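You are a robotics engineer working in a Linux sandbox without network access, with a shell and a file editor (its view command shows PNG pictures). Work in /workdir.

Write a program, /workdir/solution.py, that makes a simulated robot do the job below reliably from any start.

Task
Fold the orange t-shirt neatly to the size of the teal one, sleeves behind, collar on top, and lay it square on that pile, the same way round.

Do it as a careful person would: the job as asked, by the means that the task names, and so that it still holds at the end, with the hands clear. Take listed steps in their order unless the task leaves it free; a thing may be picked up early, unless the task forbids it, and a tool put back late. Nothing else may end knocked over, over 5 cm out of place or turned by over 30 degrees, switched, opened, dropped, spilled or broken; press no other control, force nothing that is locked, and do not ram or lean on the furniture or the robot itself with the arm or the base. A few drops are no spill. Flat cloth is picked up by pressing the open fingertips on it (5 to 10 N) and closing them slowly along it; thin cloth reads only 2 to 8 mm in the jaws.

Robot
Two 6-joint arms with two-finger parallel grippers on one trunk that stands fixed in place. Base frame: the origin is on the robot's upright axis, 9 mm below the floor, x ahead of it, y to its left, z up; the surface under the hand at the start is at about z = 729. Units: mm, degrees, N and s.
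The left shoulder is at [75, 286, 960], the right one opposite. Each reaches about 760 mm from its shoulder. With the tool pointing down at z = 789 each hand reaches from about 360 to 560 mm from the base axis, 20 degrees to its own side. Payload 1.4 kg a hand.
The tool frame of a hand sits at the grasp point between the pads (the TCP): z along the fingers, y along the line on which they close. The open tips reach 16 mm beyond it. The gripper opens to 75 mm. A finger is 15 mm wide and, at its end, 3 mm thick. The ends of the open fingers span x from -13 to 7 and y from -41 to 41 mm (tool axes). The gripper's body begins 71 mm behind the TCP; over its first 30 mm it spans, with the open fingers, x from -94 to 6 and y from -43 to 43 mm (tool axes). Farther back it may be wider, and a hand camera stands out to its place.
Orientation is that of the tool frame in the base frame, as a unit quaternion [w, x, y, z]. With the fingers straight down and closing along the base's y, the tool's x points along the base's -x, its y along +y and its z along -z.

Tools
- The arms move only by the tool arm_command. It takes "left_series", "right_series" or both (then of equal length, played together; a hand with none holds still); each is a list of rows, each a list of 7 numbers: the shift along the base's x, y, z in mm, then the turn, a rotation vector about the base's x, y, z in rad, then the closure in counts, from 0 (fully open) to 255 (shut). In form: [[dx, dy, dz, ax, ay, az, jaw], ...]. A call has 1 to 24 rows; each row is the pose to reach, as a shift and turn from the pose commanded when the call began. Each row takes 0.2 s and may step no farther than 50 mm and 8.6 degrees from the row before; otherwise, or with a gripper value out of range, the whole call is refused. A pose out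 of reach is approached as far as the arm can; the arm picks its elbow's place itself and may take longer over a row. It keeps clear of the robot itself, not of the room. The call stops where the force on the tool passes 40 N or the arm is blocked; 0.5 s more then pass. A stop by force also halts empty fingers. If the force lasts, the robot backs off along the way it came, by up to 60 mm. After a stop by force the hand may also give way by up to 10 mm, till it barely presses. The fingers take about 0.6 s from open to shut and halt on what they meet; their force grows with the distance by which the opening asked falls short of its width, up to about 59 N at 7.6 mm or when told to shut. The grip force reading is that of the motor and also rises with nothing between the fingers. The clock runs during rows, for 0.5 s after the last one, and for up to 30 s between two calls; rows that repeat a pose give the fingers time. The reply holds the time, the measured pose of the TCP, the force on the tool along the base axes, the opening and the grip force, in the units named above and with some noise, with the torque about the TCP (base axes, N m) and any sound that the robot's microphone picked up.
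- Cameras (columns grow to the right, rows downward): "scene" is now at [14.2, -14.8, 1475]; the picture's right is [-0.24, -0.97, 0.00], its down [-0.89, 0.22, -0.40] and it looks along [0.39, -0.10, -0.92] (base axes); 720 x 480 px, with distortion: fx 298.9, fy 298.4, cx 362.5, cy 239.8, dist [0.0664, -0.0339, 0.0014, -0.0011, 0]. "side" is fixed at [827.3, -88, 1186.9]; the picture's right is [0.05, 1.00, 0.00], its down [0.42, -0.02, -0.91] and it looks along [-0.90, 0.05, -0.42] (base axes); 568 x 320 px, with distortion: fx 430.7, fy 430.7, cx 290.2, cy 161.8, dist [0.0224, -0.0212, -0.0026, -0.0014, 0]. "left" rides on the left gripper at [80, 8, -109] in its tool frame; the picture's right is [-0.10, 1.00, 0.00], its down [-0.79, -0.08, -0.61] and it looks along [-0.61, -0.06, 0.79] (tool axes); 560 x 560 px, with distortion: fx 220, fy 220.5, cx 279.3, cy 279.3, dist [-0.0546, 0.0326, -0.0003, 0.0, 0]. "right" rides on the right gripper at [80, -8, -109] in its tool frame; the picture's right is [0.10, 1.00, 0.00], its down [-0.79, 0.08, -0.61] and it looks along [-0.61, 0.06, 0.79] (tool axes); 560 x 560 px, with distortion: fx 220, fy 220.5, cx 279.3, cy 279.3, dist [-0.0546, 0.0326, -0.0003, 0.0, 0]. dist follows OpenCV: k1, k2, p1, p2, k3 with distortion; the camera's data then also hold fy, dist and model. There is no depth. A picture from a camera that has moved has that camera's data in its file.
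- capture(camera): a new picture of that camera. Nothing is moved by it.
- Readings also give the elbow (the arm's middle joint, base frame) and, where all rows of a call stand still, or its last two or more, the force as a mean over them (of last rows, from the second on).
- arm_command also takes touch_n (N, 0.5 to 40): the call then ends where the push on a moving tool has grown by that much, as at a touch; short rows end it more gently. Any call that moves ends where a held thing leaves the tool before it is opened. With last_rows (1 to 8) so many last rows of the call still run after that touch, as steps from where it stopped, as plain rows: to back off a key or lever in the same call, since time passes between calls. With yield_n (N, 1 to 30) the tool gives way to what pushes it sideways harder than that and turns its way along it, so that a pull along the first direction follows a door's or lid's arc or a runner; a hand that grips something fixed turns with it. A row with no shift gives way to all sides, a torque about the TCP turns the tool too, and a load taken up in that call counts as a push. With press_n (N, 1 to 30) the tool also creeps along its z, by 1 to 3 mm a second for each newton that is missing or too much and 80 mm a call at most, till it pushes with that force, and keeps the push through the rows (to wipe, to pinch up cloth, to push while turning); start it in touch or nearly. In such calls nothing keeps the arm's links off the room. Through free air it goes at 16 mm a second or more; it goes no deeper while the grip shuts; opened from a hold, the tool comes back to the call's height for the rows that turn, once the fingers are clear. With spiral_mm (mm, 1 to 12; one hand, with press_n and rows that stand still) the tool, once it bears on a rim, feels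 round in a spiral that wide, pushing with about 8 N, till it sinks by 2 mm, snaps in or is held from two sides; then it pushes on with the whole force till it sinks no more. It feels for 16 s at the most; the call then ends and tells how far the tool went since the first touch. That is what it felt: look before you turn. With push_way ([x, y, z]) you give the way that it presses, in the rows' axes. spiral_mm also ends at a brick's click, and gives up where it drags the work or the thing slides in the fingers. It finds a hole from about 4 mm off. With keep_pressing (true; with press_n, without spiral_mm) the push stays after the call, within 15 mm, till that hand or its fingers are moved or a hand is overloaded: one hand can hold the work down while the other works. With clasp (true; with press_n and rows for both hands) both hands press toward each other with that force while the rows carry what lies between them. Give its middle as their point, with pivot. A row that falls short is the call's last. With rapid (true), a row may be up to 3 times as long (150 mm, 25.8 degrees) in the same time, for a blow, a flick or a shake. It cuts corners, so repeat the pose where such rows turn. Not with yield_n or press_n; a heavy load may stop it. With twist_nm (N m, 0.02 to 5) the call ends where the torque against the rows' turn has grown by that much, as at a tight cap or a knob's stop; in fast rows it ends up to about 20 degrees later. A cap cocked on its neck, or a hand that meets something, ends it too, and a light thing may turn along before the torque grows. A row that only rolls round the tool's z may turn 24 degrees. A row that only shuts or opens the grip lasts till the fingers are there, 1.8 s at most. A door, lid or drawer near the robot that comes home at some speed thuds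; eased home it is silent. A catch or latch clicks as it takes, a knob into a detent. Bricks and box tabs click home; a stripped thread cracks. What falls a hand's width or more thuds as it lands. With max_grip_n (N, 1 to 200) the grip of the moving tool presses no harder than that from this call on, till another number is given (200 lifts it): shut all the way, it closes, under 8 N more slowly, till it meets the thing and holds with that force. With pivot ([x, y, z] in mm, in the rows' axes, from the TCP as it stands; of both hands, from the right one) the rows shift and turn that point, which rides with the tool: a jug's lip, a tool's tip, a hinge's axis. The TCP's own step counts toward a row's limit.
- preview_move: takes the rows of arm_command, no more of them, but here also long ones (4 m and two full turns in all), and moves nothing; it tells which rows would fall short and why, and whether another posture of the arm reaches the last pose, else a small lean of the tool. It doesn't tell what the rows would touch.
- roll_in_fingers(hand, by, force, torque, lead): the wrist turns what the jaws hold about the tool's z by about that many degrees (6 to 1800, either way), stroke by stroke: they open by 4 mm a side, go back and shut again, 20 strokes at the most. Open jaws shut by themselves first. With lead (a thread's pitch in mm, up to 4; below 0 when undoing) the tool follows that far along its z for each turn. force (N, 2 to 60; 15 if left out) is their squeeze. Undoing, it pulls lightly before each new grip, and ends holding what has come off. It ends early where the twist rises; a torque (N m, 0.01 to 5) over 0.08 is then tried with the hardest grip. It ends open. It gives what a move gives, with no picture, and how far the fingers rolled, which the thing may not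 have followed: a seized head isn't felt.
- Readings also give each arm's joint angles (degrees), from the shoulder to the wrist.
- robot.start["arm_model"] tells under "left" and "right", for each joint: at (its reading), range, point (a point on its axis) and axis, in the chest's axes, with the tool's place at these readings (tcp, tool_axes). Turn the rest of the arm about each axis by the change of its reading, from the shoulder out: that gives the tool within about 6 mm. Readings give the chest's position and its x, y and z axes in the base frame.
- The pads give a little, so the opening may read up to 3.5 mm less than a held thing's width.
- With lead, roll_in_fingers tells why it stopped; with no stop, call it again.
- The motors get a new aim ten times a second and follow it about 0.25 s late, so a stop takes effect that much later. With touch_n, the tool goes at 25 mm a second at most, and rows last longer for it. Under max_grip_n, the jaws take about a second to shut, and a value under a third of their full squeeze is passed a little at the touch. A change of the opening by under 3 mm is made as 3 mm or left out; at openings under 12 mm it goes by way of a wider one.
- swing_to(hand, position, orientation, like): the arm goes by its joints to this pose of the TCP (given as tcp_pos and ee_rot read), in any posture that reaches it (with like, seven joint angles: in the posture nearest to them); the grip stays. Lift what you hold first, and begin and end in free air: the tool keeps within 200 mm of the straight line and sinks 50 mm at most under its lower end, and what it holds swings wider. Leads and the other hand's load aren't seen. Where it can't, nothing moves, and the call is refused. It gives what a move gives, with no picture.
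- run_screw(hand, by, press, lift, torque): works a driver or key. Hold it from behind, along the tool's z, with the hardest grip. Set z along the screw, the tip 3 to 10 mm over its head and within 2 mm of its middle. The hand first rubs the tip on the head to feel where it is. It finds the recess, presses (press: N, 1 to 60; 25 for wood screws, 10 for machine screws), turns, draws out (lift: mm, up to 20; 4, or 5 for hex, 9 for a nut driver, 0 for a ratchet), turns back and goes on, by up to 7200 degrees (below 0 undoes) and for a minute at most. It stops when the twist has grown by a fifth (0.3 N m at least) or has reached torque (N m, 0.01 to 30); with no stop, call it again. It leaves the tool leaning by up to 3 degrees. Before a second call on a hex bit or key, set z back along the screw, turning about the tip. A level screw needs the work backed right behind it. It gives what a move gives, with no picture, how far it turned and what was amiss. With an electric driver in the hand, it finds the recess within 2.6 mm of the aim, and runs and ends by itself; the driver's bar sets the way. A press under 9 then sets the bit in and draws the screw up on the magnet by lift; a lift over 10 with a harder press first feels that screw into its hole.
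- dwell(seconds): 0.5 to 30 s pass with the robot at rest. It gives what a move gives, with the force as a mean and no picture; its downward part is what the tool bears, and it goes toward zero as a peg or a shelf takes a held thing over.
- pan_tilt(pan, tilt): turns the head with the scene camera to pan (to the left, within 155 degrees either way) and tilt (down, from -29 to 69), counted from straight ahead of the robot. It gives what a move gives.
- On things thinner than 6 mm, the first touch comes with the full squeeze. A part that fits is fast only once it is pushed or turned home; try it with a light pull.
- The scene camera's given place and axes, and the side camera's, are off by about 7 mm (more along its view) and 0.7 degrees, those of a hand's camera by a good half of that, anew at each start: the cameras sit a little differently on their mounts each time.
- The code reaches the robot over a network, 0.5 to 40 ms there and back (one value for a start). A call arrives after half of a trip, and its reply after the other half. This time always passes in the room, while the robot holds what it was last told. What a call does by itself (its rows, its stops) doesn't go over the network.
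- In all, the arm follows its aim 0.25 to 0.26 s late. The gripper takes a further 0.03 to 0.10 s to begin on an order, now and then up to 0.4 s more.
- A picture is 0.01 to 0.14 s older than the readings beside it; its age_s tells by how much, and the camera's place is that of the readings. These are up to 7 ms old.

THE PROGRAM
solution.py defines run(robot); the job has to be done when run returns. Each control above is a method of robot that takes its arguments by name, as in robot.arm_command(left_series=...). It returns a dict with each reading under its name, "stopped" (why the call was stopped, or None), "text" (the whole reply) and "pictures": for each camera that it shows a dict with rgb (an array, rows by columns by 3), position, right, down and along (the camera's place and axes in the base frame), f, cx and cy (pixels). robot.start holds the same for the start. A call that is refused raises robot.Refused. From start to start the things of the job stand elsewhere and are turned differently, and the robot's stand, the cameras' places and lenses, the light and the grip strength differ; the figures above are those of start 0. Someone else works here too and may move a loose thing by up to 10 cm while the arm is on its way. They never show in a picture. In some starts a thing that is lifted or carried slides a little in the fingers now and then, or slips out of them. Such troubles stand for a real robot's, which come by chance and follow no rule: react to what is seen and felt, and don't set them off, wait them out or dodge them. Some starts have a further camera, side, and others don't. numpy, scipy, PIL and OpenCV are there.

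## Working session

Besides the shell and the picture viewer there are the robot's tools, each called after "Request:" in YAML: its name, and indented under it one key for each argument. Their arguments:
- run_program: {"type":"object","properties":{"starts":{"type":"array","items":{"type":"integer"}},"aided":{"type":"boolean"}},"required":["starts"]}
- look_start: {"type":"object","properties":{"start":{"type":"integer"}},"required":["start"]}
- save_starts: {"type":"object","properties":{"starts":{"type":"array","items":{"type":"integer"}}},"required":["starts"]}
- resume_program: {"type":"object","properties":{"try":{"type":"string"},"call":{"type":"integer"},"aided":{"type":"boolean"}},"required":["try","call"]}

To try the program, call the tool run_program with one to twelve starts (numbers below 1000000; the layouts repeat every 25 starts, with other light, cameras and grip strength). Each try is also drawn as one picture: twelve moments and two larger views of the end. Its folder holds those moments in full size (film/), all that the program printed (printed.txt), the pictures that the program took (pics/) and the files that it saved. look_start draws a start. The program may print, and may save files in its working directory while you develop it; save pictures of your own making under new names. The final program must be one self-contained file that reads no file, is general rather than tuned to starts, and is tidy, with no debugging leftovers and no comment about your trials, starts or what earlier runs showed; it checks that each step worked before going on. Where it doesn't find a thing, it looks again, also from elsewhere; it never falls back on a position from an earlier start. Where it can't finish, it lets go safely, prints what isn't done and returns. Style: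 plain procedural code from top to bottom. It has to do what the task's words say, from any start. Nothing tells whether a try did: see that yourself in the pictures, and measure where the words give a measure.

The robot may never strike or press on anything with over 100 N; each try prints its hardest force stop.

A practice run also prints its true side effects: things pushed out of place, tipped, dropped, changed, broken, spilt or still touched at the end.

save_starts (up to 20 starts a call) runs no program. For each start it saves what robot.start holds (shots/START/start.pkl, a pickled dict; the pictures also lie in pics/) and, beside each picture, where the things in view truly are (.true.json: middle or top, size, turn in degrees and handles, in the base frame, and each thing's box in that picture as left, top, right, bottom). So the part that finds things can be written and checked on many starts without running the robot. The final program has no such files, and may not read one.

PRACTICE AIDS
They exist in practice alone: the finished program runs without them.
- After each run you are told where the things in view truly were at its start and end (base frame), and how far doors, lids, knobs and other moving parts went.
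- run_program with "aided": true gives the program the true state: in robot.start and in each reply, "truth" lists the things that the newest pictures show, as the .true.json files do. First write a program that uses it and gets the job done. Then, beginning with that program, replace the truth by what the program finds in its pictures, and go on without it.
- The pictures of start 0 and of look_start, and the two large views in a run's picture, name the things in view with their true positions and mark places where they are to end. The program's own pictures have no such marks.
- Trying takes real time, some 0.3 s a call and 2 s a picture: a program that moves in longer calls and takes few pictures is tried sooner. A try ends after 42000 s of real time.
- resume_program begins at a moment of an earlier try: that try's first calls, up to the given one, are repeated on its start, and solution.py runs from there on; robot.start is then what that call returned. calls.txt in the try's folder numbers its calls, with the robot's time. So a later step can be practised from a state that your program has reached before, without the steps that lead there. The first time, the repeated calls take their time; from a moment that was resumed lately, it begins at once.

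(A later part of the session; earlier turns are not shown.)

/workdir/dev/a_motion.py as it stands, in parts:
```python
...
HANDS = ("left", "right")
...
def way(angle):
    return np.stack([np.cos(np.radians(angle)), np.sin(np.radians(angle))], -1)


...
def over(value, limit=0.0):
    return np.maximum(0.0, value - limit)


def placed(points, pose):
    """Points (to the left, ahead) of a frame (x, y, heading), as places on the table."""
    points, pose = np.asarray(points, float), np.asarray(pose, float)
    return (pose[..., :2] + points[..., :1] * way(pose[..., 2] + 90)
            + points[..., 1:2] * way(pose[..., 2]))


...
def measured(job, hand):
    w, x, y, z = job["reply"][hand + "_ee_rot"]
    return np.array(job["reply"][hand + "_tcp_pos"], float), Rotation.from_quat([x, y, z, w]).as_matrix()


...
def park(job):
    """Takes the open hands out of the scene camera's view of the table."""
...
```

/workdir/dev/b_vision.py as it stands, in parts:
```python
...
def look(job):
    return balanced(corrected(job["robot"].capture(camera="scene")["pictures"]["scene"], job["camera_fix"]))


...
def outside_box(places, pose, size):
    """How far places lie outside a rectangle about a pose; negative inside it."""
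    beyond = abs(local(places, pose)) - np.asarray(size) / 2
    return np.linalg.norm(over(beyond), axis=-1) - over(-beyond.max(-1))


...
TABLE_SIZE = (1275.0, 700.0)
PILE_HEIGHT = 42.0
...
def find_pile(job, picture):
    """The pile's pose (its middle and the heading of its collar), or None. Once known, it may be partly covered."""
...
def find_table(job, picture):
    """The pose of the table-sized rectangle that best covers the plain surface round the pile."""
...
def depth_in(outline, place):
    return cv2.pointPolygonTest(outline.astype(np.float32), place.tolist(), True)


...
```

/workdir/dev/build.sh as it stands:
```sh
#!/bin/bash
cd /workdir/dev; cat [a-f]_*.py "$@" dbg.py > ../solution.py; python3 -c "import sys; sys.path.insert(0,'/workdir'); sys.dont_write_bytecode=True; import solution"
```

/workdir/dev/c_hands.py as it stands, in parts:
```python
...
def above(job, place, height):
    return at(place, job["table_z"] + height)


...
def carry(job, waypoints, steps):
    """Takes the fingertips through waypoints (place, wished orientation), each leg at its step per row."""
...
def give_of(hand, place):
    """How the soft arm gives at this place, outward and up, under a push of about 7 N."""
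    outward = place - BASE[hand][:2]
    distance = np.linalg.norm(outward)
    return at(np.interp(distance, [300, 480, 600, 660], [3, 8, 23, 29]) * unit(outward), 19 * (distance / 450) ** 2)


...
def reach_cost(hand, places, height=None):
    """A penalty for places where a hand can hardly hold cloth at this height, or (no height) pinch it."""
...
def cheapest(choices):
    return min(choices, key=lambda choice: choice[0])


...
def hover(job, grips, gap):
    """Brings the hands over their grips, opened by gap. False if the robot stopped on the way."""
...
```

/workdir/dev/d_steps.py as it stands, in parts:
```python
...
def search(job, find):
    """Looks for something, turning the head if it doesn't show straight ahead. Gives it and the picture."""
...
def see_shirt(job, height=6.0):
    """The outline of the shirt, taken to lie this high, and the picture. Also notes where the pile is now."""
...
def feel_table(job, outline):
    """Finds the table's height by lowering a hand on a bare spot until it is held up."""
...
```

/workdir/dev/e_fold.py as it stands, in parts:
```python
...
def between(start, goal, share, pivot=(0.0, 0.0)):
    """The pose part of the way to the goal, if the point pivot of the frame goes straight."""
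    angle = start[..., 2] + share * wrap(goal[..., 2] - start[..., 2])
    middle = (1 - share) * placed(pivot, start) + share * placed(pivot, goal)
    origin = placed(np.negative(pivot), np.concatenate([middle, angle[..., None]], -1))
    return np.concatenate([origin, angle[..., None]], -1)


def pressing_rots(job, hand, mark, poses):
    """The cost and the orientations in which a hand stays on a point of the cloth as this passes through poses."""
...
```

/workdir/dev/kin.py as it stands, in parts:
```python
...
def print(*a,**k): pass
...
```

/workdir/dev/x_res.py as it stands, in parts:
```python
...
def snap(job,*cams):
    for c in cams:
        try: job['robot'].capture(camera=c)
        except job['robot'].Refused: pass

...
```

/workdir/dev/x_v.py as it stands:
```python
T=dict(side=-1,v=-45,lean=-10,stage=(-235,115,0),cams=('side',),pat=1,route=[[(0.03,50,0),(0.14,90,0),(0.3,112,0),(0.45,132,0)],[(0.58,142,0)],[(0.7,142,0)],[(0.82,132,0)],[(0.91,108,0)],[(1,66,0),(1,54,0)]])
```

View /workdir/tmp/m.png

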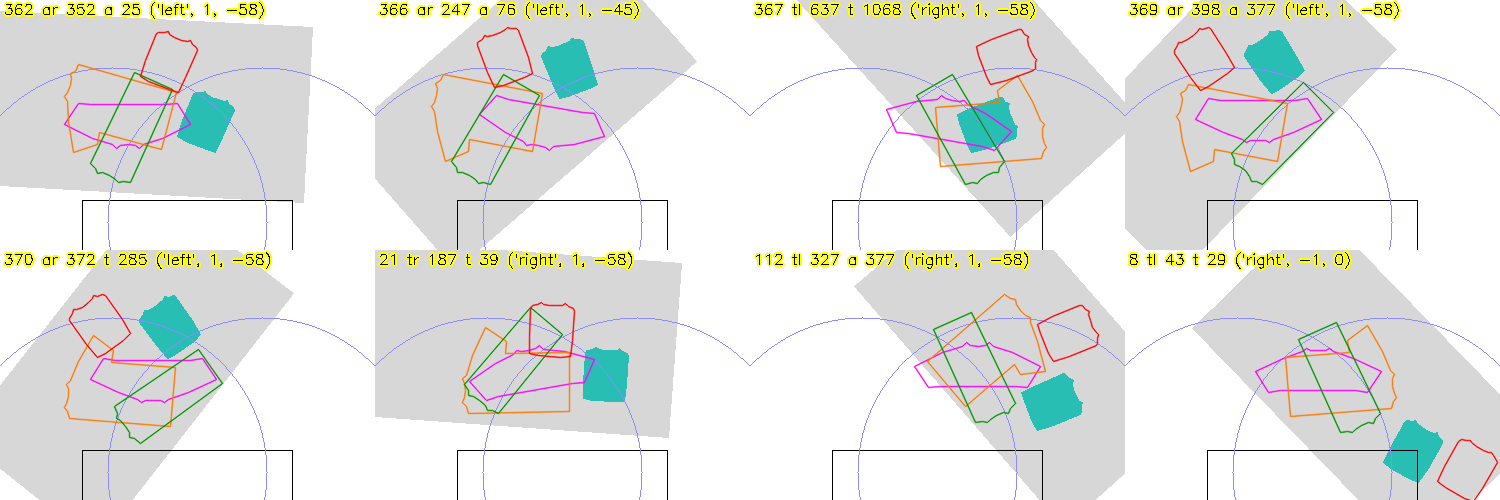

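```bash
cd /workdir/dev; cat > x_p2.py <<'E'

def slide_pile(job,goal,push,gap):
    poses=np.array([between(job['pile'],goal,s) for s in np.linspace(0,1,5)])
    _,hand,mark=cheapest((pressing_rots(job,h,m,poses)[0]+abs(m[1]),h,m) for h in HANDS for m in[(0,0),(0,30),(0,60),(0,-30),(0,-60)])
    places,rots=placed(mark,poses),pressing_rots(job,hand,mark,poses)[1]; g=PILE_HEIGHT
    pts=([(above(job,places[0],g+25),rots[0])]+[(above(job,p,g+3)-push*give_of(hand,p),r) for p,r in zip(places,rots)]+[(above(job,places[-1],g+h),rots[-1]) for h in(6,40,100)])
    hover(job,{hand:(places[0],rots[0])},gap); carry(job,{hand:pts[:4]},[40,8,12,12]); carry(job,{hand:pts[4:]},[12,12,4,18,50]); park(job)
    p=find_pile(job,look(job)); snap(job,'side'); T=job['robot'].truth
    print('RES',hand,mark,push,'goal',goal.round(),'seen',p.round(),*[(T[k]['centre'][:2],T[k]['yaw']+90) for k in sorted(T,reverse=True) if 'folded' in k]); job['pile']=p

def run(robot):
    job = {"robot": robot, "reply": robot.start, "adrift": set(), "camera_fix": np.zeros(6), "head": None,
           "table_z": 729.0, "pile": None, "down": None, "keepers": [], "plans": None, "misses": 0}
    job["aim"] = {hand: (*measured(job, hand), 75) for hand in HANDS}
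    park(job); job["pile"], picture = search(job, find_pile); job["table"] = find_table(job, picture); o=see_shirt(job)[0]; feel_table(job,o); see_shirt(job)
    home=job['pile'].copy(); T=robot.truth; print('RES home',home.round(),*[(T[k]['centre'][:2],T[k]['yaw']+90) for k in sorted(T,reverse=True) if 'folded' in k])
    P=home[:2]+110*way(np.arange(0,360,10))
    c=[min(reach_cost(h,p) for h in HANDS)+3*over(150+outside_box(p,job['table'],TABLE_SIZE))+3*over(160+depth_in(o,p)) for p in P]
    goal=np.r_[P[np.argmin(c)],home[2]+10]
    for push in(1,0.45):
        slide_pile(job,goal,push,75); slide_pile(job,home,push,75)
E
./build.sh x_res.py x_p2.py
```

```text
(no output)
```

Request:
run_program:
  starts: [8,363,367,370,374,362]
  aided: true

```text
start 8: the program ran to its end; ended at 50 s after 36 calls; force stops 0; side effects: none; picture: runs/062_start8/film.png
truly, at the start (base frame, mm): orange t-shirt middle [364.0, -25.0, 748.0], its own corners (two of the hem, then the upper outer ends) [[332.0, -7.0, 720.0], [356.0, -48.0, 720.0], [352.0, -115.0, 719.0], [413.0, 57.0, 719.0]], the middle of its top edge [426.0, -46.0, 720.0], 20% lying open; folded teal t-shirt middle [150.0, -403.0, 749.0], turned -121.0 degrees; folded blue t-shirt middle [155.0, -396.0, 728.0], turned -123.0 degrees
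truly, at the end (base frame, mm): orange t-shirt middle [364.0, -25.0, 748.0], its own corners (two of the hem, then the upper outer ends) [[332.0, -7.0, 720.0], [356.0, -48.0, 720.0], [352.0, -115.0, 719.0], [413.0, 57.0, 719.0]], the middle of its top edge [426.0, -46.0, 720.0], 20% lying open; folded teal t-shirt middle [179.0, -408.0, 749.0], turned -126.0 degrees; folded blue t-shirt middle [186.0, -403.0, 728.0], turned -129.0 degrees

start 363: the program ran to its end; ended at 57 s after 36 calls; force stops 0; side effects: none; picture: runs/062_start363/film.png
truly, at the start (base frame, mm): orange t-shirt middle [502.0, 3.0, 753.0], its own corners (two of the hem, then the upper outer ends) [[478.0, 32.0, 725.0], [486.0, -15.0, 725.0], [458.0, -77.0, 724.0], [576.0, 63.0, 724.0]], the middle of its top edge [552.0, -39.0, 725.0], 21% lying open; folded teal t-shirt middle [207.0, -337.0, 754.0], turned -104.0 degrees; folded blue t-shirt middle [203.0, -335.0, 733.0], turned -106.0 degrees
truly, at the end (base frame, mm): orange t-shirt middle [502.0, 3.0, 753.0], its own corners (two of the hem, then the upper outer ends) [[478.0, 32.0, 725.0], [486.0, -15.0, 725.0], [458.0, -77.0, 724.0], [576.0, 63.0, 724.0]], the middle of its top edge [552.0, -39.0, 725.0], 21% lying open; folded teal t-shirt middle [200.0, -324.0, 754.0], turned -108.0 degrees; folded blue t-shirt middle [198.0, -322.0, 733.0], turned -110.0 degrees

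start 367: the program ran to its end; ended at 64 s after 36 calls; force stops 0; side effects: none; picture: runs/062_start367/film.png
truly, at the start (base frame, mm): orange t-shirt middle [731.0, 33.0, 759.0], its own corners (two of the hem, then the upper outer ends) [[700.0, 53.0, 731.0], [721.0, 11.0, 731.0], [712.0, -56.0, 730.0], [784.0, 112.0, 730.0]], the middle of its top edge [791.0, 8.0, 731.0], 21% lying open; folded teal t-shirt middle [454.0, -206.0, 760.0], turned -160.0 degrees; folded blue t-shirt middle [459.0, -199.0, 739.0], turned -163.0 degrees
truly, at the end (base frame, mm): orange t-shirt middle [731.0, 33.0, 759.0], its own corners (two of the hem, then the upper outer ends) [[700.0, 53.0, 731.0], [721.0, 11.0, 731.0], [712.0, -56.0, 730.0], [784.0, 112.0, 730.0]], the middle of its top edge [791.0, 8.0, 731.0], 21% lying open

start 370: the program ran to its end; ended at 71 s after 36 calls; force stops 0; side effects: none; picture: runs/062_start370/film.png
truly, at the start (base frame, mm): orange t-shirt middle [311.0, 167.0, 747.0], its own corners (two of the hem, then the upper outer ends) [[299.0, 132.0, 718.0], [335.0, 162.0, 718.0], [403.0, 169.0, 718.0], [222.0, 201.0, 718.0]], the middle of its top edge [322.0, 231.0, 718.0], 21% lying open; folded teal t-shirt middle [661.0, 78.0, 748.0], turned -55.0 degrees; folded blue t-shirt middle [657.0, 78.0, 727.0], turned -58.0 degrees
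truly, at the end (base frame, mm): orange t-shirt middle [311.0, 167.0, 747.0], its own corners (two of the hem, then the upper outer ends) [[299.0, 132.0, 718.0], [335.0, 162.0, 718.0], [403.0, 169.0, 718.0], [222.0, 201.0, 718.0]], the middle of its top edge [322.0, 231.0, 718.0], 21% lying open

start 374: the program ran to its end; ended at 55 s after 36 calls; force stops 0; side effects: none; picture: runs/062_start374/film.png
truly, at the start (base frame, mm): orange t-shirt middle [428.0, -93.0, 749.0], its own corners (two of the hem, then the upper outer ends) [[402.0, -67.0, 720.0], [413.0, -113.0, 720.0], [390.0, -176.0, 720.0], [497.0, -28.0, 720.0]], the middle of its top edge [480.0, -131.0, 720.0], 21% lying open; folded teal t-shirt middle [262.0, -382.0, 750.0], turned -126.0 degrees; folded blue t-shirt middle [266.0, -377.0, 729.0], turned -129.0 degrees
truly, at the end (base frame, mm): orange t-shirt middle [428.0, -93.0, 749.0], its own corners (two of the hem, then the upper outer ends) [[402.0, -67.0, 720.0], [413.0, -113.0, 720.0], [390.0, -176.0, 720.0], [497.0, -28.0, 720.0]], the middle of its top edge [480.0, -131.0, 720.0], 21% lying open; folded teal t-shirt middle [269.0, -382.0, 750.0], turned -120.0 degrees; folded blue t-shirt middle [274.0, -374.0, 729.0], turned -123.0 degrees

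start 362: the program ran to its end; ended at 66 s after 36 calls; force stops 0; side effects: none; picture: runs/062_start362/film.png
truly, at the start (base frame, mm): orange t-shirt middle [381.0, 243.0, 751.0], its own corners (two of the hem, then the upper outer ends) [[348.0, 226.0, 723.0], [395.0, 223.0, 723.0], [449.0, 182.0, 722.0], [339.0, 329.0, 722.0]], the middle of its top edge [433.0, 282.0, 723.0], 20% lying open; folded teal t-shirt middle [473.0, -75.0, 752.0], turned -112.0 degrees; folded blue t-shirt middle [472.0, -69.0, 731.0], turned -115.0 degrees
truly, at the end (base frame, mm): orange t-shirt middle [381.0, 243.0, 751.0], its own corners (two of the hem, then the upper outer ends) [[348.0, 226.0, 723.0], [395.0, 223.0, 723.0], [449.0, 182.0, 722.0], [339.0, 329.0, 722.0]], the middle of its top edge [433.0, 282.0, 723.0], 20% lying open
```

```bash
cd /workdir/dev; for d in ../runs/062*; do echo $d; grep -h "RES\|Error\|!!" $d/log.txt | cut -c1-200; done; grep -v "capture\|PILE" ../runs/062_start374/log.txt | tail -22 | cut -c1-100
```

```text
../runs/062_start362
RES home [485. -72. -22.] ([473.0, -75.0], -22.0) ([472.0, -69.0], -25.0)
RES right (0, 0) 1 goal [390. -17. -12.] seen [405. -27. -11.] ([393.0, -29.0], -11.0) ([391.0, -32.0], -14.0)
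RES right (0, 0) 1 goal [485. -72. -22.] seen [472. -62. -19.] ([459.0, -65.0], -19.0) ([458.0, -61.0], -21.0)
RES right (0, 0) 0.45 goal [390. -17. -12.] seen [405. -25. -13.] ([393.0, -27.0], -13.0) ([392.0, -29.0], -15.0)
RES right (0, 0) 0.45 goal [485. -72. -22.] seen [467. -51. -30.] ([454.0, -54.0], -31.0) ([452.0, -45.0], -34.0)
../runs/062_start363
RES home [ 212. -323.  -13.] ([207.0, -337.0], -14.0) ([203.0, -335.0], -16.0)
RES right (0, 0) 1 goal [ 283. -239.   -3.] seen [ 272. -235.  -10.] ([267.0, -250.0], -11.0) ([262.0, -248.0], -14.0)
RES right (0, 0) 1 goal [ 212. -323.  -13.] seen [ 203. -313.  -19.] ([199.0, -328.0], -19.0) ([197.0, -325.0], -22.0)
RES right (0, 0) 0.45 goal [ 283. -239.   -3.] seen [ 272. -237.  -12.] ([266.0, -251.0], -12.0) ([262.0, -249.0], -15.0)
RES right (0, 0) 0.45 goal [ 212. -323.  -13.] seen [ 205. -310.  -17.] ([200.0, -324.0], -18.0) ([198.0, -322.0], -20.0)
../runs/062_start367
RES home [ 452. -201.  -69.] ([454.0, -206.0], -70.0) ([459.0, -199.0], -73.0)
RES right (0, 0) 1 goal [ 562. -201.  -59.] seen [ 548. -198.  -64.] ([549.0, -203.0], -65.0) ([551.0, -198.0], -67.0)
RES right (0, 0) 1 goal [ 452. -201.  -69.] seen [ 462. -204.  -70.] ([465.0, -209.0], -71.0) ([470.0, -201.0], -73.0)
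RES right (0, 0) 0.45 goal [ 562. -201.  -59.] seen [ 538. -195.  -78.] ([539.0, -198.0], -77.0) ([543.0, -191.0], -80.0)
RES right (0, 0) 0.45 goal [ 452. -201.  -69.] seen [ 465. -202.  -72.] ([467.0, -206.0], -72.0) ([472.0, -199.0], -74.0)
../runs/062_start370
RES home [642.  85.  36.] ([661.0, 78.0], 35.0) ([657.0, 78.0], 32.0)
RES left (0, 0) 1 goal [571. 170.  46.] seen [578. 166.  45.] ([596.0, 160.0], 44.0) ([597.0, 157.0], 42.0)
RES left (0, 0) 1 goal [642.  85.  36.] seen [647.  96.  37.] ([666.0, 89.0], 36.0) ([664.0, 88.0], 34.0)
RES left (0, 0) 0.45 goal [571. 170.  46.] seen [577. 170.  47.] ([595.0, 163.0], 46.0) ([595.0, 161.0], 43.0)
RES left (0, 0) 0.45 goal [642.  85.  36.] seen [641. 105.  44.] ([660.0, 97.0], 43.0) ([661.0, 94.0], 40.0)
../runs/062_start374
RES home [ 271. -382.  -35.] ([262.0, -382.0], -36.0) ([266.0, -377.0], -39.0)
RES right (0, 0) 1 goal [ 381. -382.  -25.] seen [ 353. -387.  -10.] ([345.0, -387.0], -12.0) ([340.0, -385.0], -14.0)
RES right (0, 0) 1 goal [ 271. -382.  -35.] seen [ 276. -383.  -31.] ([266.0, -382.0], -32.0) ([272.0, -375.0], -34.0)
RES right (0, 0) 0.45 goal [ 381. -382.  -25.] seen [ 326. -390.   -8.] ([317.0, -390.0], -10.0) ([311.0, -389.0], -13.0)
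RES right (0, 0) 0.45 goal [ 271. -382.  -35.] seen [ 279. -383.  -28.] ([269.0, -382.0], -30.0) ([274.0, -374.0], -33.0)
../runs/062_start8
RES home [ 150. -417.  -30.] ([150.0, -403.0], -31.0) ([155.0, -396.0], -33.0)
RES right (0, 60) 1 goal [ 258. -436.  -20.] seen [ 231. -451.   -9.] ([231.0, -437.0], -10.0) ([226.0, -434.0], -12.0)
RES right (0, 60) 1 goal [ 150. -417.  -30.] seen [ 175. -418.  -34.] ([175.0, -404.0], -35.0) ([182.0, -397.0], -38.0)
RES right (0, 30) 0.45 goal [ 258. -436.  -20.] seen [ 226. -444.   -9.] ([226.0, -430.0], -10.0) ([221.0, -428.0], -13.0)
RES right (0, 60) 0.45 goal [ 150. -417.  -30.] seen [ 179. -422.  -35.] ([179.0, -408.0], -36.0) ([186.0, -403.0], -39.0)
#11 t15.6 arm_c n7 | l [188 540 995] F[1 3 2] w75.2 | r [ 189 -538  997] F[ 3 -2  3] w40.0
RES home [ 271. -382.  -35.] ([262.0, -382.0], -36.0) ([266.0, -377.0], -39.0)
#13 t17.8 arm_c n5 | r [ 269 -380  871] F[ 0 -1  1] w75.2
#14 t20.9 arm_c n12 | r [ 310 -379  773] F[-4  0  4] w75.2
#15 t24.4 arm_c n14 | r [ 376 -382  869] F[0 0 0] w75.2
#16 t26.0 arm_c n5 | l [188 540 995] F[1 2 1] w75.2 | r [ 190 -539  996] F[ 2 -4  2] w75.2
RES right (0, 0) 1 goal [ 381. -382.  -25.] seen [ 353. -387.  -10.] ([345.0, -387.0], -12.0) ([340.
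#19 t28.2 arm_c n5 | r [ 353 -383  871] F[ 3 -1  0] w75.2
#20 t30.9 arm_c n10 | r [ 320 -386  773] F[4 0 2] w74.8
#21 t33.7 arm_c n11 | r [ 266 -380  870] F[ 0  0 -2] w75.2
#22 t35.3 arm_c n5 | l [188 540 995] F[2 3 0] w75.2 | r [ 188 -538  994] F[ 0  3 -3] w75.2
RES right (0, 0) 1 goal [ 271. -382.  -35.] seen [ 276. -383.  -31.] ([266.0, -382.0], -32.0) ([272.
#25 t37.5 arm_c n5 | r [ 274 -381  870] F[ 0 -1  2] w75.2
#26 t40.6 arm_c n12 | r [ 319 -380  775] F[-4  0  2] w75.2
#27 t43.7 arm_c n12 | r [ 375 -381  868] F[-2 -1 -2] w75.2
#28 t45.4 arm_c n5 | l [188 540 995] F[1 2 0] w75.2 | r [ 188 -542  995] F[ 1 -1 -1] w75.2
RES right (0, 0) 0.45 goal [ 381. -382.  -25.] seen [ 326. -390.   -8.] ([317.0, -390.0], -10.0) ([3
#31 t47.5 arm_c n5 | r [ 326 -390  870] F[-2  1  1] w75.2
#32 t50.2 arm_c n10 | r [ 302 -388  774] F[3 0 0] w75.2
#33 t52.9 arm_c n10 | r [ 265 -380  870] F[ 1  0 -3] w75.2
#34 t54.5 arm_c n5 | l [188 540 995] F[1 1 2] w75.2 | r [ 188 -537  988] F[ 0  3 -4] w75.2
RES right (0, 0) 0.45 goal [ 271. -382.  -35.] seen [ 279. -383.  -28.] ([269.0, -382.0], -30.0) ([2
```

```bash
cd /workdir/dev && wc -l [a-f]_*.py && cat a_motion.py
```

```text
  231 a_motion.py
  254 b_vision.py
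  242 c_hands.py
  260 d_steps.py
  297 e_fold.py
  189 f_run.py
 1473 total
"""Folds the orange t-shirt and lays it on the pile of folded shirts.

Lengths are in mm, angles in degrees, places in the robot's base frame.
"""
import itertools

import cv2
import numpy as np
from scipy import ndimage
from scipy.optimize import least_squares
from scipy.spatial.transform import Rotation

# ---------------------------------------------------------------- the robot

HANDS = ("left", "right")
SIDE = {"left": 1.0, "right": -1.0}
OTHER = {"left": "right", "right": "left"}
UP = np.array([0.0, 0.0, 1.0])
BASE = {"left": np.array([60.0, 300.0, 960.0]), "right": np.array([60.0, -300.0, 960.0])}
SHOULDER_OUT, UPPER_ARM, FOREARM, FOREARM_BEND = 20.0, 264.0, 252.3, 13.76
WRIST, TOOL, TOOL_OFFSET = 74.0, 166.3, 44.0
JOINT_LOW = np.array([-140.0, -85.0, 28.0, -86.0, -84.0, -115.0])
JOINT_HIGH = np.array([140.0, 115.0, 165.0, 86.0, 84.0, 115.0])
TIP = np.array([-3.0, 0.0, 13.0])  # middle of the fingertips, in tool axes
# The hand's bulk as balls (x, y, z in tool axes, radius): fingers, body, wrist, camera.
HAND_BALLS = np.array([[0, 0, -10, 14], [-15, 0, -45, 30], [-44, 0, -85, 52], [-44, 0, -125, 36],
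                       [-44, 0, -170, 48], [80, 0, -109, 24], [30, 0, -100, 12]], float)
ARM_BALLS = np.array([[-140], [-70], [0], [70], [130], [190], [252]], float)  # their distances from the elbow
# Round each ball of hand and arm, the room that the other arm's balls must keep out of.
GUARD_RADII = np.array([28, 44, 62, 52, 84, 24, 12, 62, 80, 76, 72, 64, 58, 64], float)
SHELF_MIDDLE = np.array([-50.0, 0.0, 863.0])  # the shelf that carries the arms
SHELF_HALF = np.array([200.0, 420.0, 30.0])


# ---------------------------------------------------------------- geometry

def unit(v):
    return v / (np.linalg.norm(v, axis=-1, keepdims=True) + 1e-12)


def wrap(angle):
    return (angle + 180.0) % 360.0 - 180.0


def heading(v):
    return np.degrees(np.arctan2(v[..., 1], v[..., 0]))


def way(angle):
    return np.stack([np.cos(np.radians(angle)), np.sin(np.radians(angle))], -1)


def at(xy, z):
    return np.array([xy[0], xy[1], z], float)


def over(value, limit=0.0):
    return np.maximum(0.0, value - limit)


def placed(points, pose):
    """Points (to the left, ahead) of a frame (x, y, heading), as places on the table."""
    points, pose = np.asarray(points, float), np.asarray(pose, float)
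    return (pose[..., :2] + points[..., :1] * way(pose[..., 2] + 90)
            + points[..., 1:2] * way(pose[..., 2]))


def local(places, pose):
    """The reverse of placed."""
    return (places - pose[:2]) @ np.stack([way(pose[2] + 90), way(pose[2])], -1)


def angle_between(rots, others):
    """The turn from each orientation of one stack to each of another."""
    trace = rots.reshape(-1, 9) @ others.reshape(-1, 9).T
    return np.degrees(np.arccos(np.clip((trace - 1) / 2, -1, 1)))


def turned(axis, angle):
    return Rotation.from_rotvec(np.multiply.outer(angle, axis), degrees=True).as_matrix()


def tool_rot(yaw, lean=0.0, bank=0.0):
    """Fingers down, the back of the hand facing yaw; the tips lean that way, and bank to its left."""
    yaw, lean, bank = np.broadcast_arrays(yaw, lean, bank)
    angles = np.stack([yaw, 180.0 - lean, -bank], -1).reshape(-1, 3)
    return Rotation.from_euler("ZYX", angles, degrees=True).as_matrix().reshape(yaw.shape + (3, 3))


def joints_for(hand, pos, rot):
    """Joint angles for a stack of tool poses; beyond reach the elbow angle leaves its range."""
    x, z = rot[..., 0], rot[..., 2]
    wrist = pos - TOOL * z - TOOL_OFFSET * x - BASE[hand]
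    yaw = np.arctan2(wrist[..., 1], wrist[..., 0])
    out = np.stack([np.cos(yaw), np.sin(yaw), 0 * yaw], -1)
    pitch = np.arctan2((z * out).sum(-1), z[..., 2]) % (2 * np.pi)
    bank = np.arcsin(np.clip((z * np.cross(UP, out)).sum(-1), -1, 1))
    r = np.hypot(wrist[..., 0], wrist[..., 1]) - SHOULDER_OUT - WRIST * np.sin(pitch)
    h = wrist[..., 2] - WRIST * np.cos(pitch)
    c = (r * r + h * h - UPPER_ARM ** 2 - FOREARM ** 2) / (2 * UPPER_ARM * FOREARM)
    bend = np.arccos(np.clip(c, -1, 1)) - over(c, 1)
    shoulder = np.arctan2(r, h) - np.arctan2(FOREARM * np.sin(bend), UPPER_ARM + FOREARM * np.cos(bend))
    elbow = bend + np.radians(FOREARM_BEND)
    x0 = np.cos(pitch)[..., None] * out - np.sin(pitch)[..., None] * UP
    roll = np.arctan2((np.cross(x0, x) * z).sum(-1), (x0 * x).sum(-1))
    return np.degrees(np.stack([yaw, shoulder, elbow, pitch - shoulder - elbow, bank, roll], -1))


def pose_for(hand, joints):
    """The tool pose at these joint angles."""
    yaw, shoulder, elbow, flex, bank, roll = np.radians(joints)
    out = np.array([np.cos(yaw), np.sin(yaw), 0])
    pitch = shoulder + elbow + flex
    slopes = np.array([shoulder, shoulder + elbow - np.radians(FOREARM_BEND), pitch, pitch + np.pi / 2])
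    upper, fore, link, x0 = np.outer(np.sin(slopes), out) + np.outer(np.cos(slopes), UP)
    wrist = BASE[hand] + SHOULDER_OUT * out + UPPER_ARM * upper + FOREARM * fore + WRIST * link
    z = np.cos(bank) * link + np.sin(bank) * np.cross(UP, out)
    x = np.cos(roll) * x0 + np.sin(roll) * np.cross(z, x0)
    return wrist + TOOL * z + TOOL_OFFSET * x, np.stack([x, np.cross(z, x), z], -1)


def joint_room(hand, pos, rot):
    """How far the tightest joint is from its end."""
    joints = joints_for(hand, pos, rot)
    return np.minimum(joints - JOINT_LOW, JOINT_HIGH - joints).min(-1)


def ball_places(pos, rot):
    return pos[..., None, :] + np.einsum("...ij,kj->...ki", rot, HAND_BALLS[:, :3])


def arm_balls(hand, pos, rot):
    """The places of the balls that stand for the hand and the arm."""
    yaw, shoulder, elbow = np.moveaxis(np.radians(joints_for(hand, pos, rot)[..., :3, None, None]), -3, 0)
    out = np.cos(yaw) * [1, 0, 0] + np.sin(yaw) * [0, 1, 0]
    upper, fore = (np.sin(slope) * out + np.cos(slope) * UP
                   for slope in (shoulder, shoulder + elbow - np.radians(FOREARM_BEND)))
    arm = BASE[hand] + SHOULDER_OUT * out + (UPPER_ARM - over(-ARM_BALLS)) * upper + over(ARM_BALLS) * fore
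    return np.concatenate([ball_places(pos, rot), arm], -2)


def room_between(balls, others):
    """The clearance between two arms, or between those of two stacks."""
    squares = ((balls ** 2).sum(-1)[..., None] + (others ** 2).sum(-1)[..., None, :]
               - 2 * balls @ np.swapaxes(others, -1, -2))
    return (np.sqrt(over(squares)) - GUARD_RADII[:, None] - GUARD_RADII).min((-2, -1))


# ---------------------------------------------------------------- moving the arms
# A stance is (place of the TCP, orientation, opening). job["aim"] holds each hand's commanded one.

def measured(job, hand):
    w, x, y, z = job["reply"][hand + "_ee_rot"]
    return np.array(job["reply"][hand + "_tcp_pos"], float), Rotation.from_quat([x, y, z, w]).as_matrix()


def tip_of(stance):
    return stance[0] + stance[1] @ TIP


def stance_at(tip, rot, gap):
    return tip - rot @ TIP, rot, gap


def rows_needed(start, goal, step, turn):
    share = max(np.linalg.norm(goal[0] - start[0]) / step, angle_between(start[1], goal[1]).item() / turn)
    return max(1, int(np.ceil(share)))


def line(start, goal, rows):
    """Evenly spaced stances that lead from one stance to another."""
    turn = Rotation.from_matrix(goal[1] @ start[1].T).as_rotvec()
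    return [(start[0] + (goal[0] - start[0]) * s, Rotation.from_rotvec(turn * s).as_matrix() @ start[1], goal[2])
            for s in np.arange(1, rows + 1) / rows]


def play(job, paths):
    """Takes the hands through equally long lists of stances. False if the robot stopped on the way."""
    rows = {hand: [job["aim"][hand]] for hand in paths}
    for goals in zip(*paths.values()):
        count = max(rows_needed(rows[hand][-1], goal, 125, 22) for hand, goal in zip(paths, goals))
        for hand, goal in zip(paths, goals):
            rows[hand] += line(rows[hand][-1], goal, count)
    series = {}
    for hand, (first, *rest) in rows.items():
        series[hand + "_series"] = [
            np.r_[pos - first[0], Rotation.from_matrix(rot @ first[1].T).as_rotvec(),
                  np.clip(255 * (1 - gap / 75), 0, 255)].tolist() for pos, rot, gap in rest[:24]]
    reply = job["reply"] = job["robot"].arm_command(**series, rapid=True)
    job["aim"].update({hand: path[:25][-1] for hand, path in rows.items()})
    miss = max(np.linalg.norm(measured(job, hand)[0] - job["aim"][hand][0]) for hand in rows)
    if reply["stopped"] or ("out of reach" in reply["text"] and miss > 40):
        job["aim"].update({hand: (*measured(job, hand), job["aim"][hand][2]) for hand in rows})
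        job["adrift"].update(rows)
        return False
    rest = {hand: path[25:] for hand, path in rows.items() if len(path) > 25}
    return not rest or play(job, rest)


def set_gap(job, hands, gap):
    return play(job, {hand: [(*job["aim"][hand][:2], gap)] for hand in hands})


def travel(job, goals):
    """Moves through free air, by the joints, to a stance for each hand."""
    starts = {hand: joints_for(hand, *job["aim"][hand][:2]) for hand in HANDS}
    changes = {hand: joints_for(hand, *goals.get(hand, job["aim"][hand])[:2]) - starts[hand] for hand in HANDS}
    count = 1 + int(max(np.linalg.norm(change / [12, 12, 12, 18, 18, 20]) for change in changes.values()))
    shares = np.arange(1, count + 1)[:, None] / count
    # An arm may swing round, and roll its wrist, early or late on the way.
    timings = [shares + shares * (1 - shares) * [swing, 0, 0, 0, 0, roll]
               for swing, roll in itertools.product((0, 1, -1), repeat=2)]
    paths = {hand: [[pose_for(hand, starts[hand] + share * changes[hand]) for share in timing] for timing in timings]
             for hand in HANDS}
    left, right = (np.array([arm_balls(hand, *map(np.array, zip(*path))) for path in paths[hand]]) for hand in HANDS)
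    cost = (over(30, room_between(left[:, None], right)) ** 2).sum(-1)
    picks = dict(zip(HANDS, np.unravel_index(cost.argmin(), cost.shape)))
    return play(job, {hand: [(*pose, goals[hand][2]) for pose in paths[hand][picks[hand]]] for hand in goals})


def park(job):
    """Takes the open hands out of the scene camera's view of the table."""
    goals = {hand: (*pose_for(hand, [SIDE[hand] * 62, 0, 100, 70, 0, 0]), job["aim"][hand][2])
             for hand in HANDS if job["aim"][hand][2] > 0}
    if not travel(job, goals):
        travel(job, goals)
    for hand in sorted(job["adrift"] & set(goals)):
        x, y, z, w = Rotation.from_matrix(goals[hand][1]).as_quat().tolist()
        job["reply"] = job["robot"].swing_to(hand=hand, position=goals[hand][0].tolist(), orientation=[w, x, y, z])
        job["aim"][hand] = goals[hand]
        job["adrift"].remove(hand)
```

```bash
cd /workdir/dev && cat c_hands.py
```

```text
# ---------------------------------------------------------------- handling cloth
# A route is a list of points (u, v, height over the table) for a fingertip, in the frame of a pose.

def every(*values):
    """All combinations of the values, one to a row."""
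    return np.stack(np.meshgrid(*values), -1).reshape(-1, len(values)).astype(float)


WRIST_ANGLES = every(np.arange(-49, 106, 7), np.arange(-36, 37, 12), np.arange(-110, 111, 10))
WRIST_TURNS = tool_rot(0, WRIST_ANGLES[:, 0], WRIST_ANGLES[:, 1]) @ turned(UP, WRIST_ANGLES[:, 2])
GRIP_YAWS, GRIP_LEANS = every(np.arange(-180, 180, 5), np.arange(-35, 46, 5)).T
GRIP_ROTS = tool_rot(GRIP_YAWS, GRIP_LEANS)
CLEARANCE = 22.0  # between the arms
OUT_OF_REACH = 260.0  # grips that cost more are not tried
LAY_POSES = every(np.arange(180, 761, 20), np.arange(-420, 421, 20), np.arange(-180, 180, 5))


def above(job, place, height):
    return at(place, job["table_z"] + height)


def strain(job, hand, tip, rots):
    """A penalty for orientations that bring a joint near its end or the hand near shelf, table or pile."""
    pos = tip - rots @ TIP
    balls, radii = ball_places(pos, rots), HAND_BALLS[:, 3]
    shelf = np.linalg.norm(over(abs(balls - SHELF_MIDDLE), SHELF_HALF), axis=-1) - radii
    ground = job["table_z"] + PILE_HEIGHT * (outside_box(balls[..., :2], job["pile"], PILE_SIZE) < radii)
    height = (balls[..., 2] - radii - ground)[..., 2:]
    return 40 * over(4, joint_room(hand, pos, rots)) + 20 * over(24, shelf.min(-1)) + 20 * over(4, height.min(-1))


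def orientations(job, hand, tip, wished, other, care=10):
    """The orientations that a hand can take at a place, and their costs beside the other hand's stance."""
    options = np.concatenate([turned(UP, heading(tip - BASE[hand])) @ WRIST_TURNS, wished[None]])
    cost = strain(job, hand, tip, options) + angle_between(options, wished)[:, 0]
    room = room_between(arm_balls(hand, tip - options @ TIP, options), arm_balls(OTHER[hand], *other[:2]))
    return options, cost + care * (over(-room) + 0.3 * over(CLEARANCE, room))


def reachable_path(job, hand, wishes, other_path, care):
    """Stances that follow the wished fingertip places exactly and their orientations as well as the arm can."""
    rots, cost, layers = job["aim"][hand][1][None], np.zeros(1), []
    for (tip, wished, _), other in zip(wishes, other_path):
        options, own = orientations(job, hand, tip, wished, other, care)
        near = np.argsort(own + 20 * over(angle_between(options, rots[cost.argmin()])[:, 0], 45))[:350]
        step = angle_between(options[near], rots)
        total = cost + 0.08 * step ** 2 + 5 * over(step, 20) + 1000 * over(step, 45)
        rots, cost = options[near], total.min(1) + own[near]
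        layers.append((rots, total.argmin(1)))
    choice, path = cost.argmin(), []
    for (tip, _, gap), (rots, before) in zip(wishes[::-1], layers[::-1]):
        path.insert(0, stance_at(tip, rots[choice], gap))
        choice = before[choice]
    return path


def carry(job, waypoints, steps):
    """Takes the fingertips through waypoints (place, wished orientation), each leg at its step per row."""
    wishes = {hand: [(tip_of(job["aim"][hand]), *job["aim"][hand][1:])] for hand in waypoints}
    for leg, step in enumerate(steps):
        goals = {hand: (*points[leg], job["aim"][hand][2]) for hand, points in waypoints.items()}
        count = max(rows_needed(wishes[hand][-1], goals[hand], step, 12) for hand in goals)
        for hand in goals:
            wishes[hand] += line(wishes[hand][-1], goals[hand], count)
    paths = {hand: [stance_at(*wish) for wish in path[1:]] for hand, path in wishes.items()}
    for hand, care in list(zip(2 * list(wishes), (1, 10, 10)))[2 - len(wishes):]:
        other_path = paths.get(OTHER[hand], itertools.repeat(job["aim"][OTHER[hand]]))
        paths[hand] = reachable_path(job, hand, wishes[hand][1:], other_path, care)
    return play(job, paths)


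def shut_hands(job):
    return [hand for hand in HANDS if job["aim"][hand][2] == 0]


def holds(job, hand):
    return job["aim"][hand][2] == 0 and job["reply"][hand + "_grip_width"] > 0.6


def follow(job, pose, routes, rots, steps):
    """Carries the cloth along routes. False if a hand lost it or was stopped."""
    waypoints = {hand: [(above(job, place, max(point[2], ground_at(job, place) + 12)), rots[hand])
                        for place, point in zip(placed(route, pose), route)] for hand, route in routes.items()}
    return carry(job, waypoints, steps) and all(holds(job, hand) for hand in routes)


def give_of(hand, place):
    """How the soft arm gives at this place, outward and up, under a push of about 7 N."""
    outward = place - BASE[hand][:2]
    distance = np.linalg.norm(outward)
    return at(np.interp(distance, [300, 480, 600, 660], [3, 8, 23, 29]) * unit(outward), 19 * (distance / 450) ** 2)


def pressing_cost(job, hand, place):
    """For each of GRIP_ROTS, a penalty for coming down at this place and pressing there."""
    tip = above(job, place, ground_at(job, place))
    return (strain(job, hand, tip, GRIP_ROTS) + strain(job, hand, tip + 50 * UP, GRIP_ROTS) + 0.02 * GRIP_LEANS ** 2
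            + 40 * over(1, joint_room(hand, tip - give_of(hand, place) - GRIP_ROTS @ TIP, GRIP_ROTS)))


def choose_grips(job, spots, weight):
    """For each hand's (place, heading to close along): the cost and the grips (place, orientation)."""
    options = {hand: (np.zeros(1), None, arm_balls(hand, *job["aim"][hand][:2])[None]) for hand in HANDS}
    for hand, (place, axis) in spots.items():
        tip = above(job, place, ground_at(job, place))
        cost = (pressing_cost(job, hand, place) + weight * abs(wrap(2 * (GRIP_YAWS + 90 - axis))) / 2
                + 0.1 * abs(wrap(GRIP_YAWS + SIDE[hand] * 50)))
        best = np.argsort(cost)[:250]
        options[hand] = cost[best], GRIP_ROTS[best], arm_balls(hand, tip - GRIP_ROTS[best] @ TIP, GRIP_ROTS[best])
    left, right = options.values()
    total = left[0][:, None] + right[0] + 10 * over(CLEARANCE, room_between(left[2][:, None], right[2]))
    if len(spots) == 2:
        total += 4 * over(spots["right"][0][1] - spots["left"][0][1], 70)
    picks = dict(zip(HANDS, np.unravel_index(total.argmin(), total.shape)))
    return total.min(), {hand: (spots[hand][0], options[hand][1][picks[hand]]) for hand in spots}


def grips_for(job, spots, weight):
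    """Gives one or two spots to the hands that suit them best, in the spots' order. None if out of reach."""
    cost, grips = cheapest(choose_grips(job, dict(zip(hands, spots)), weight)
                           for hands in itertools.permutations(HANDS, len(spots)))
    return grips if cost < OUT_OF_REACH else None


def crossing_cost(left, right, room=190):
    """A penalty for places of the two hands at which one comes near or across the other's arm."""
    cost = 0
    for hand, own, other in (("left", left, right), ("right", right, left)):
        arm = unit(own - BASE[hand][:2])
        apart = other - own
        aside = SIDE[hand] * (arm[..., 1] * apart[..., 0] - arm[..., 0] * apart[..., 1])
        cost = cost + 3 * over(room, np.where((arm * apart).sum(-1) > 0, np.linalg.norm(apart, axis=-1), aside))
    return cost


def reach_cost(hand, places, height=None):
    """A penalty for places where a hand can hardly hold cloth at this height, or (no height) pinch it."""
    far = 590 if height is None else np.interp(height, [0, 100, 240, 430, 560], [670, 720, 745, 725, 660])
    distance = np.linalg.norm(places - BASE[hand][:2], axis=-1)
    near = 275 if height is None else np.interp(height, [100, 400], [245, 210])
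    return (0.3 * over(distance, far - 60) + 2 * over(distance, far) + 6 * over(distance, far + 30)
            + 3 * over(near, places[..., 0]) + 2 * over(near, distance))


def free_room(job, places):
    """How far places are from the table's edge and from the pile."""
    return np.minimum(-outside_box(places, job["table"], TABLE_SIZE), outside_box(places, job["pile"], PILE_SIZE))


def ground_cost(job, footprint, poses=LAY_POSES):
    """For each pose, a penalty for points (u, v) of the cloth that come near the pile or the table's edge."""
    cost = 0
    for point in footprint:
        places = placed(point, poses)
        overhang = outside_box(places, job["table"], TABLE_SIZE)
        cost = (cost + over(40, outside_box(places, job["pile"], PILE_SIZE)) ** 2
                + 0.3 * over(30 + overhang) ** 2 + over(overhang) ** 2)
    return np.sqrt(cost)


def route_cost(routes, room=180):
    """For each of LAY_POSES, a penalty for routes that the hands can hardly follow; no height means a pinch."""
    cost = 0
    for points in zip(*routes.values()):
        places = {hand: placed(point, LAY_POSES) for hand, point in zip(routes, points)}
        cost = cost + sum(reach_cost(hand, places[hand], *point[2:]) for hand, point in zip(routes, points))
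        if len(places) == 2:
            cost += crossing_cost(places["left"], places["right"], room)
    return cost


def side_by_side(hands, span, profile):
    """Routes of two hands, the first on the left, along a profile of (v, height)."""
    return {hand: [(side * span / 2, *point) for point in profile] for hand, side in zip(hands, (1, -1))}


def cheapest(choices):
    return min(choices, key=lambda choice: choice[0])


def ground_at(job, place):
    return PILE_HEIGHT if outside_box(place, job["pile"], PILE_SIZE) < 10 else 0.0


def firm_ground(job, place):
    """Whether a hand can press here, clear of the edges of the table and the pile."""
    return outside_box(place, job["table"], TABLE_SIZE) < -15 and not -20 < outside_box(place, job["pile"], PILE_SIZE) < 24


def hover(job, grips, gap):
    """Brings the hands over their grips, opened by gap. False if the robot stopped on the way."""
    goals = {hand: stance_at(above(job, place, 135), rot, gap) for hand, (place, rot) in grips.items()}
    for hand, (place, rot) in grips.items():
        tip, other = tip_of(goals[hand]), goals.get(OTHER[hand], job["aim"][OTHER[hand]])
        options, cost = orientations(job, hand, tip, rot, other)
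        goals[hand] = stance_at(tip, options[cost.argmin()], gap)
    return travel(job, goals)


def bite(job):
    """How far inside an edge to pinch: farther after each miss."""
    return 13.0 + 2 * min(job["misses"], 3)


def pinch(job, grips, gap=46):
    """Presses the open fingertips on the cloth and shuts them. True if every hand holds it.

    After a miss the fingers open wider, press harder and rock to one side or the other.
    """
    gap, force = gap + 4 * min(job["misses"], 3), 1 + 0.15 * min(job["misses"], 3)
    rock = turned([1, 0, 0], (0, 6, -6)[job["misses"] % 3])
    if not hover(job, grips, gap):
        park(job)
        return False
    waypoints, pressed = {}, {}
    for hand, (place, rot) in grips.items():
        ground = above(job, place, ground_at(job, place))
        waypoints[hand] = [(ground + height * UP, rot) for height in (50, 24)]
        pressed[hand] = [stance_at(ground + height * UP - push * force * give_of(hand, place), rot @ rock, gap)
                         for height, push in ((16, 0), (9, 0), (3, 0), (3, 0.5), (3, 1))]
    if carry(job, waypoints, [45, 26]):
        play(job, pressed)
        if not job["reply"]["stopped"] and set_gap(job, grips, 0) and all(holds(job, hand) for hand in grips):
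            job["misses"] = 0
            return True
    job["misses"] += 1
    let_go(job, grips)
    return False


def let_go(job, hands, gap=40):
    """Opens the hands, draws them up out of the cloth and parks both arms."""
    set_gap(job, hands, gap)
    waypoints = {}
    for hand in hands:
        tip, rot = tip_of(job["aim"][hand]), job["aim"][hand][1]
        clear = tip + 60 * unit(UP - rot[:, 2])
        waypoints[hand] = [(clear, rot), (np.maximum(clear, [290, -np.inf, job["table_z"] + 170]), rot)]
    carry(job, waypoints, [25, 60])
    park(job)
```

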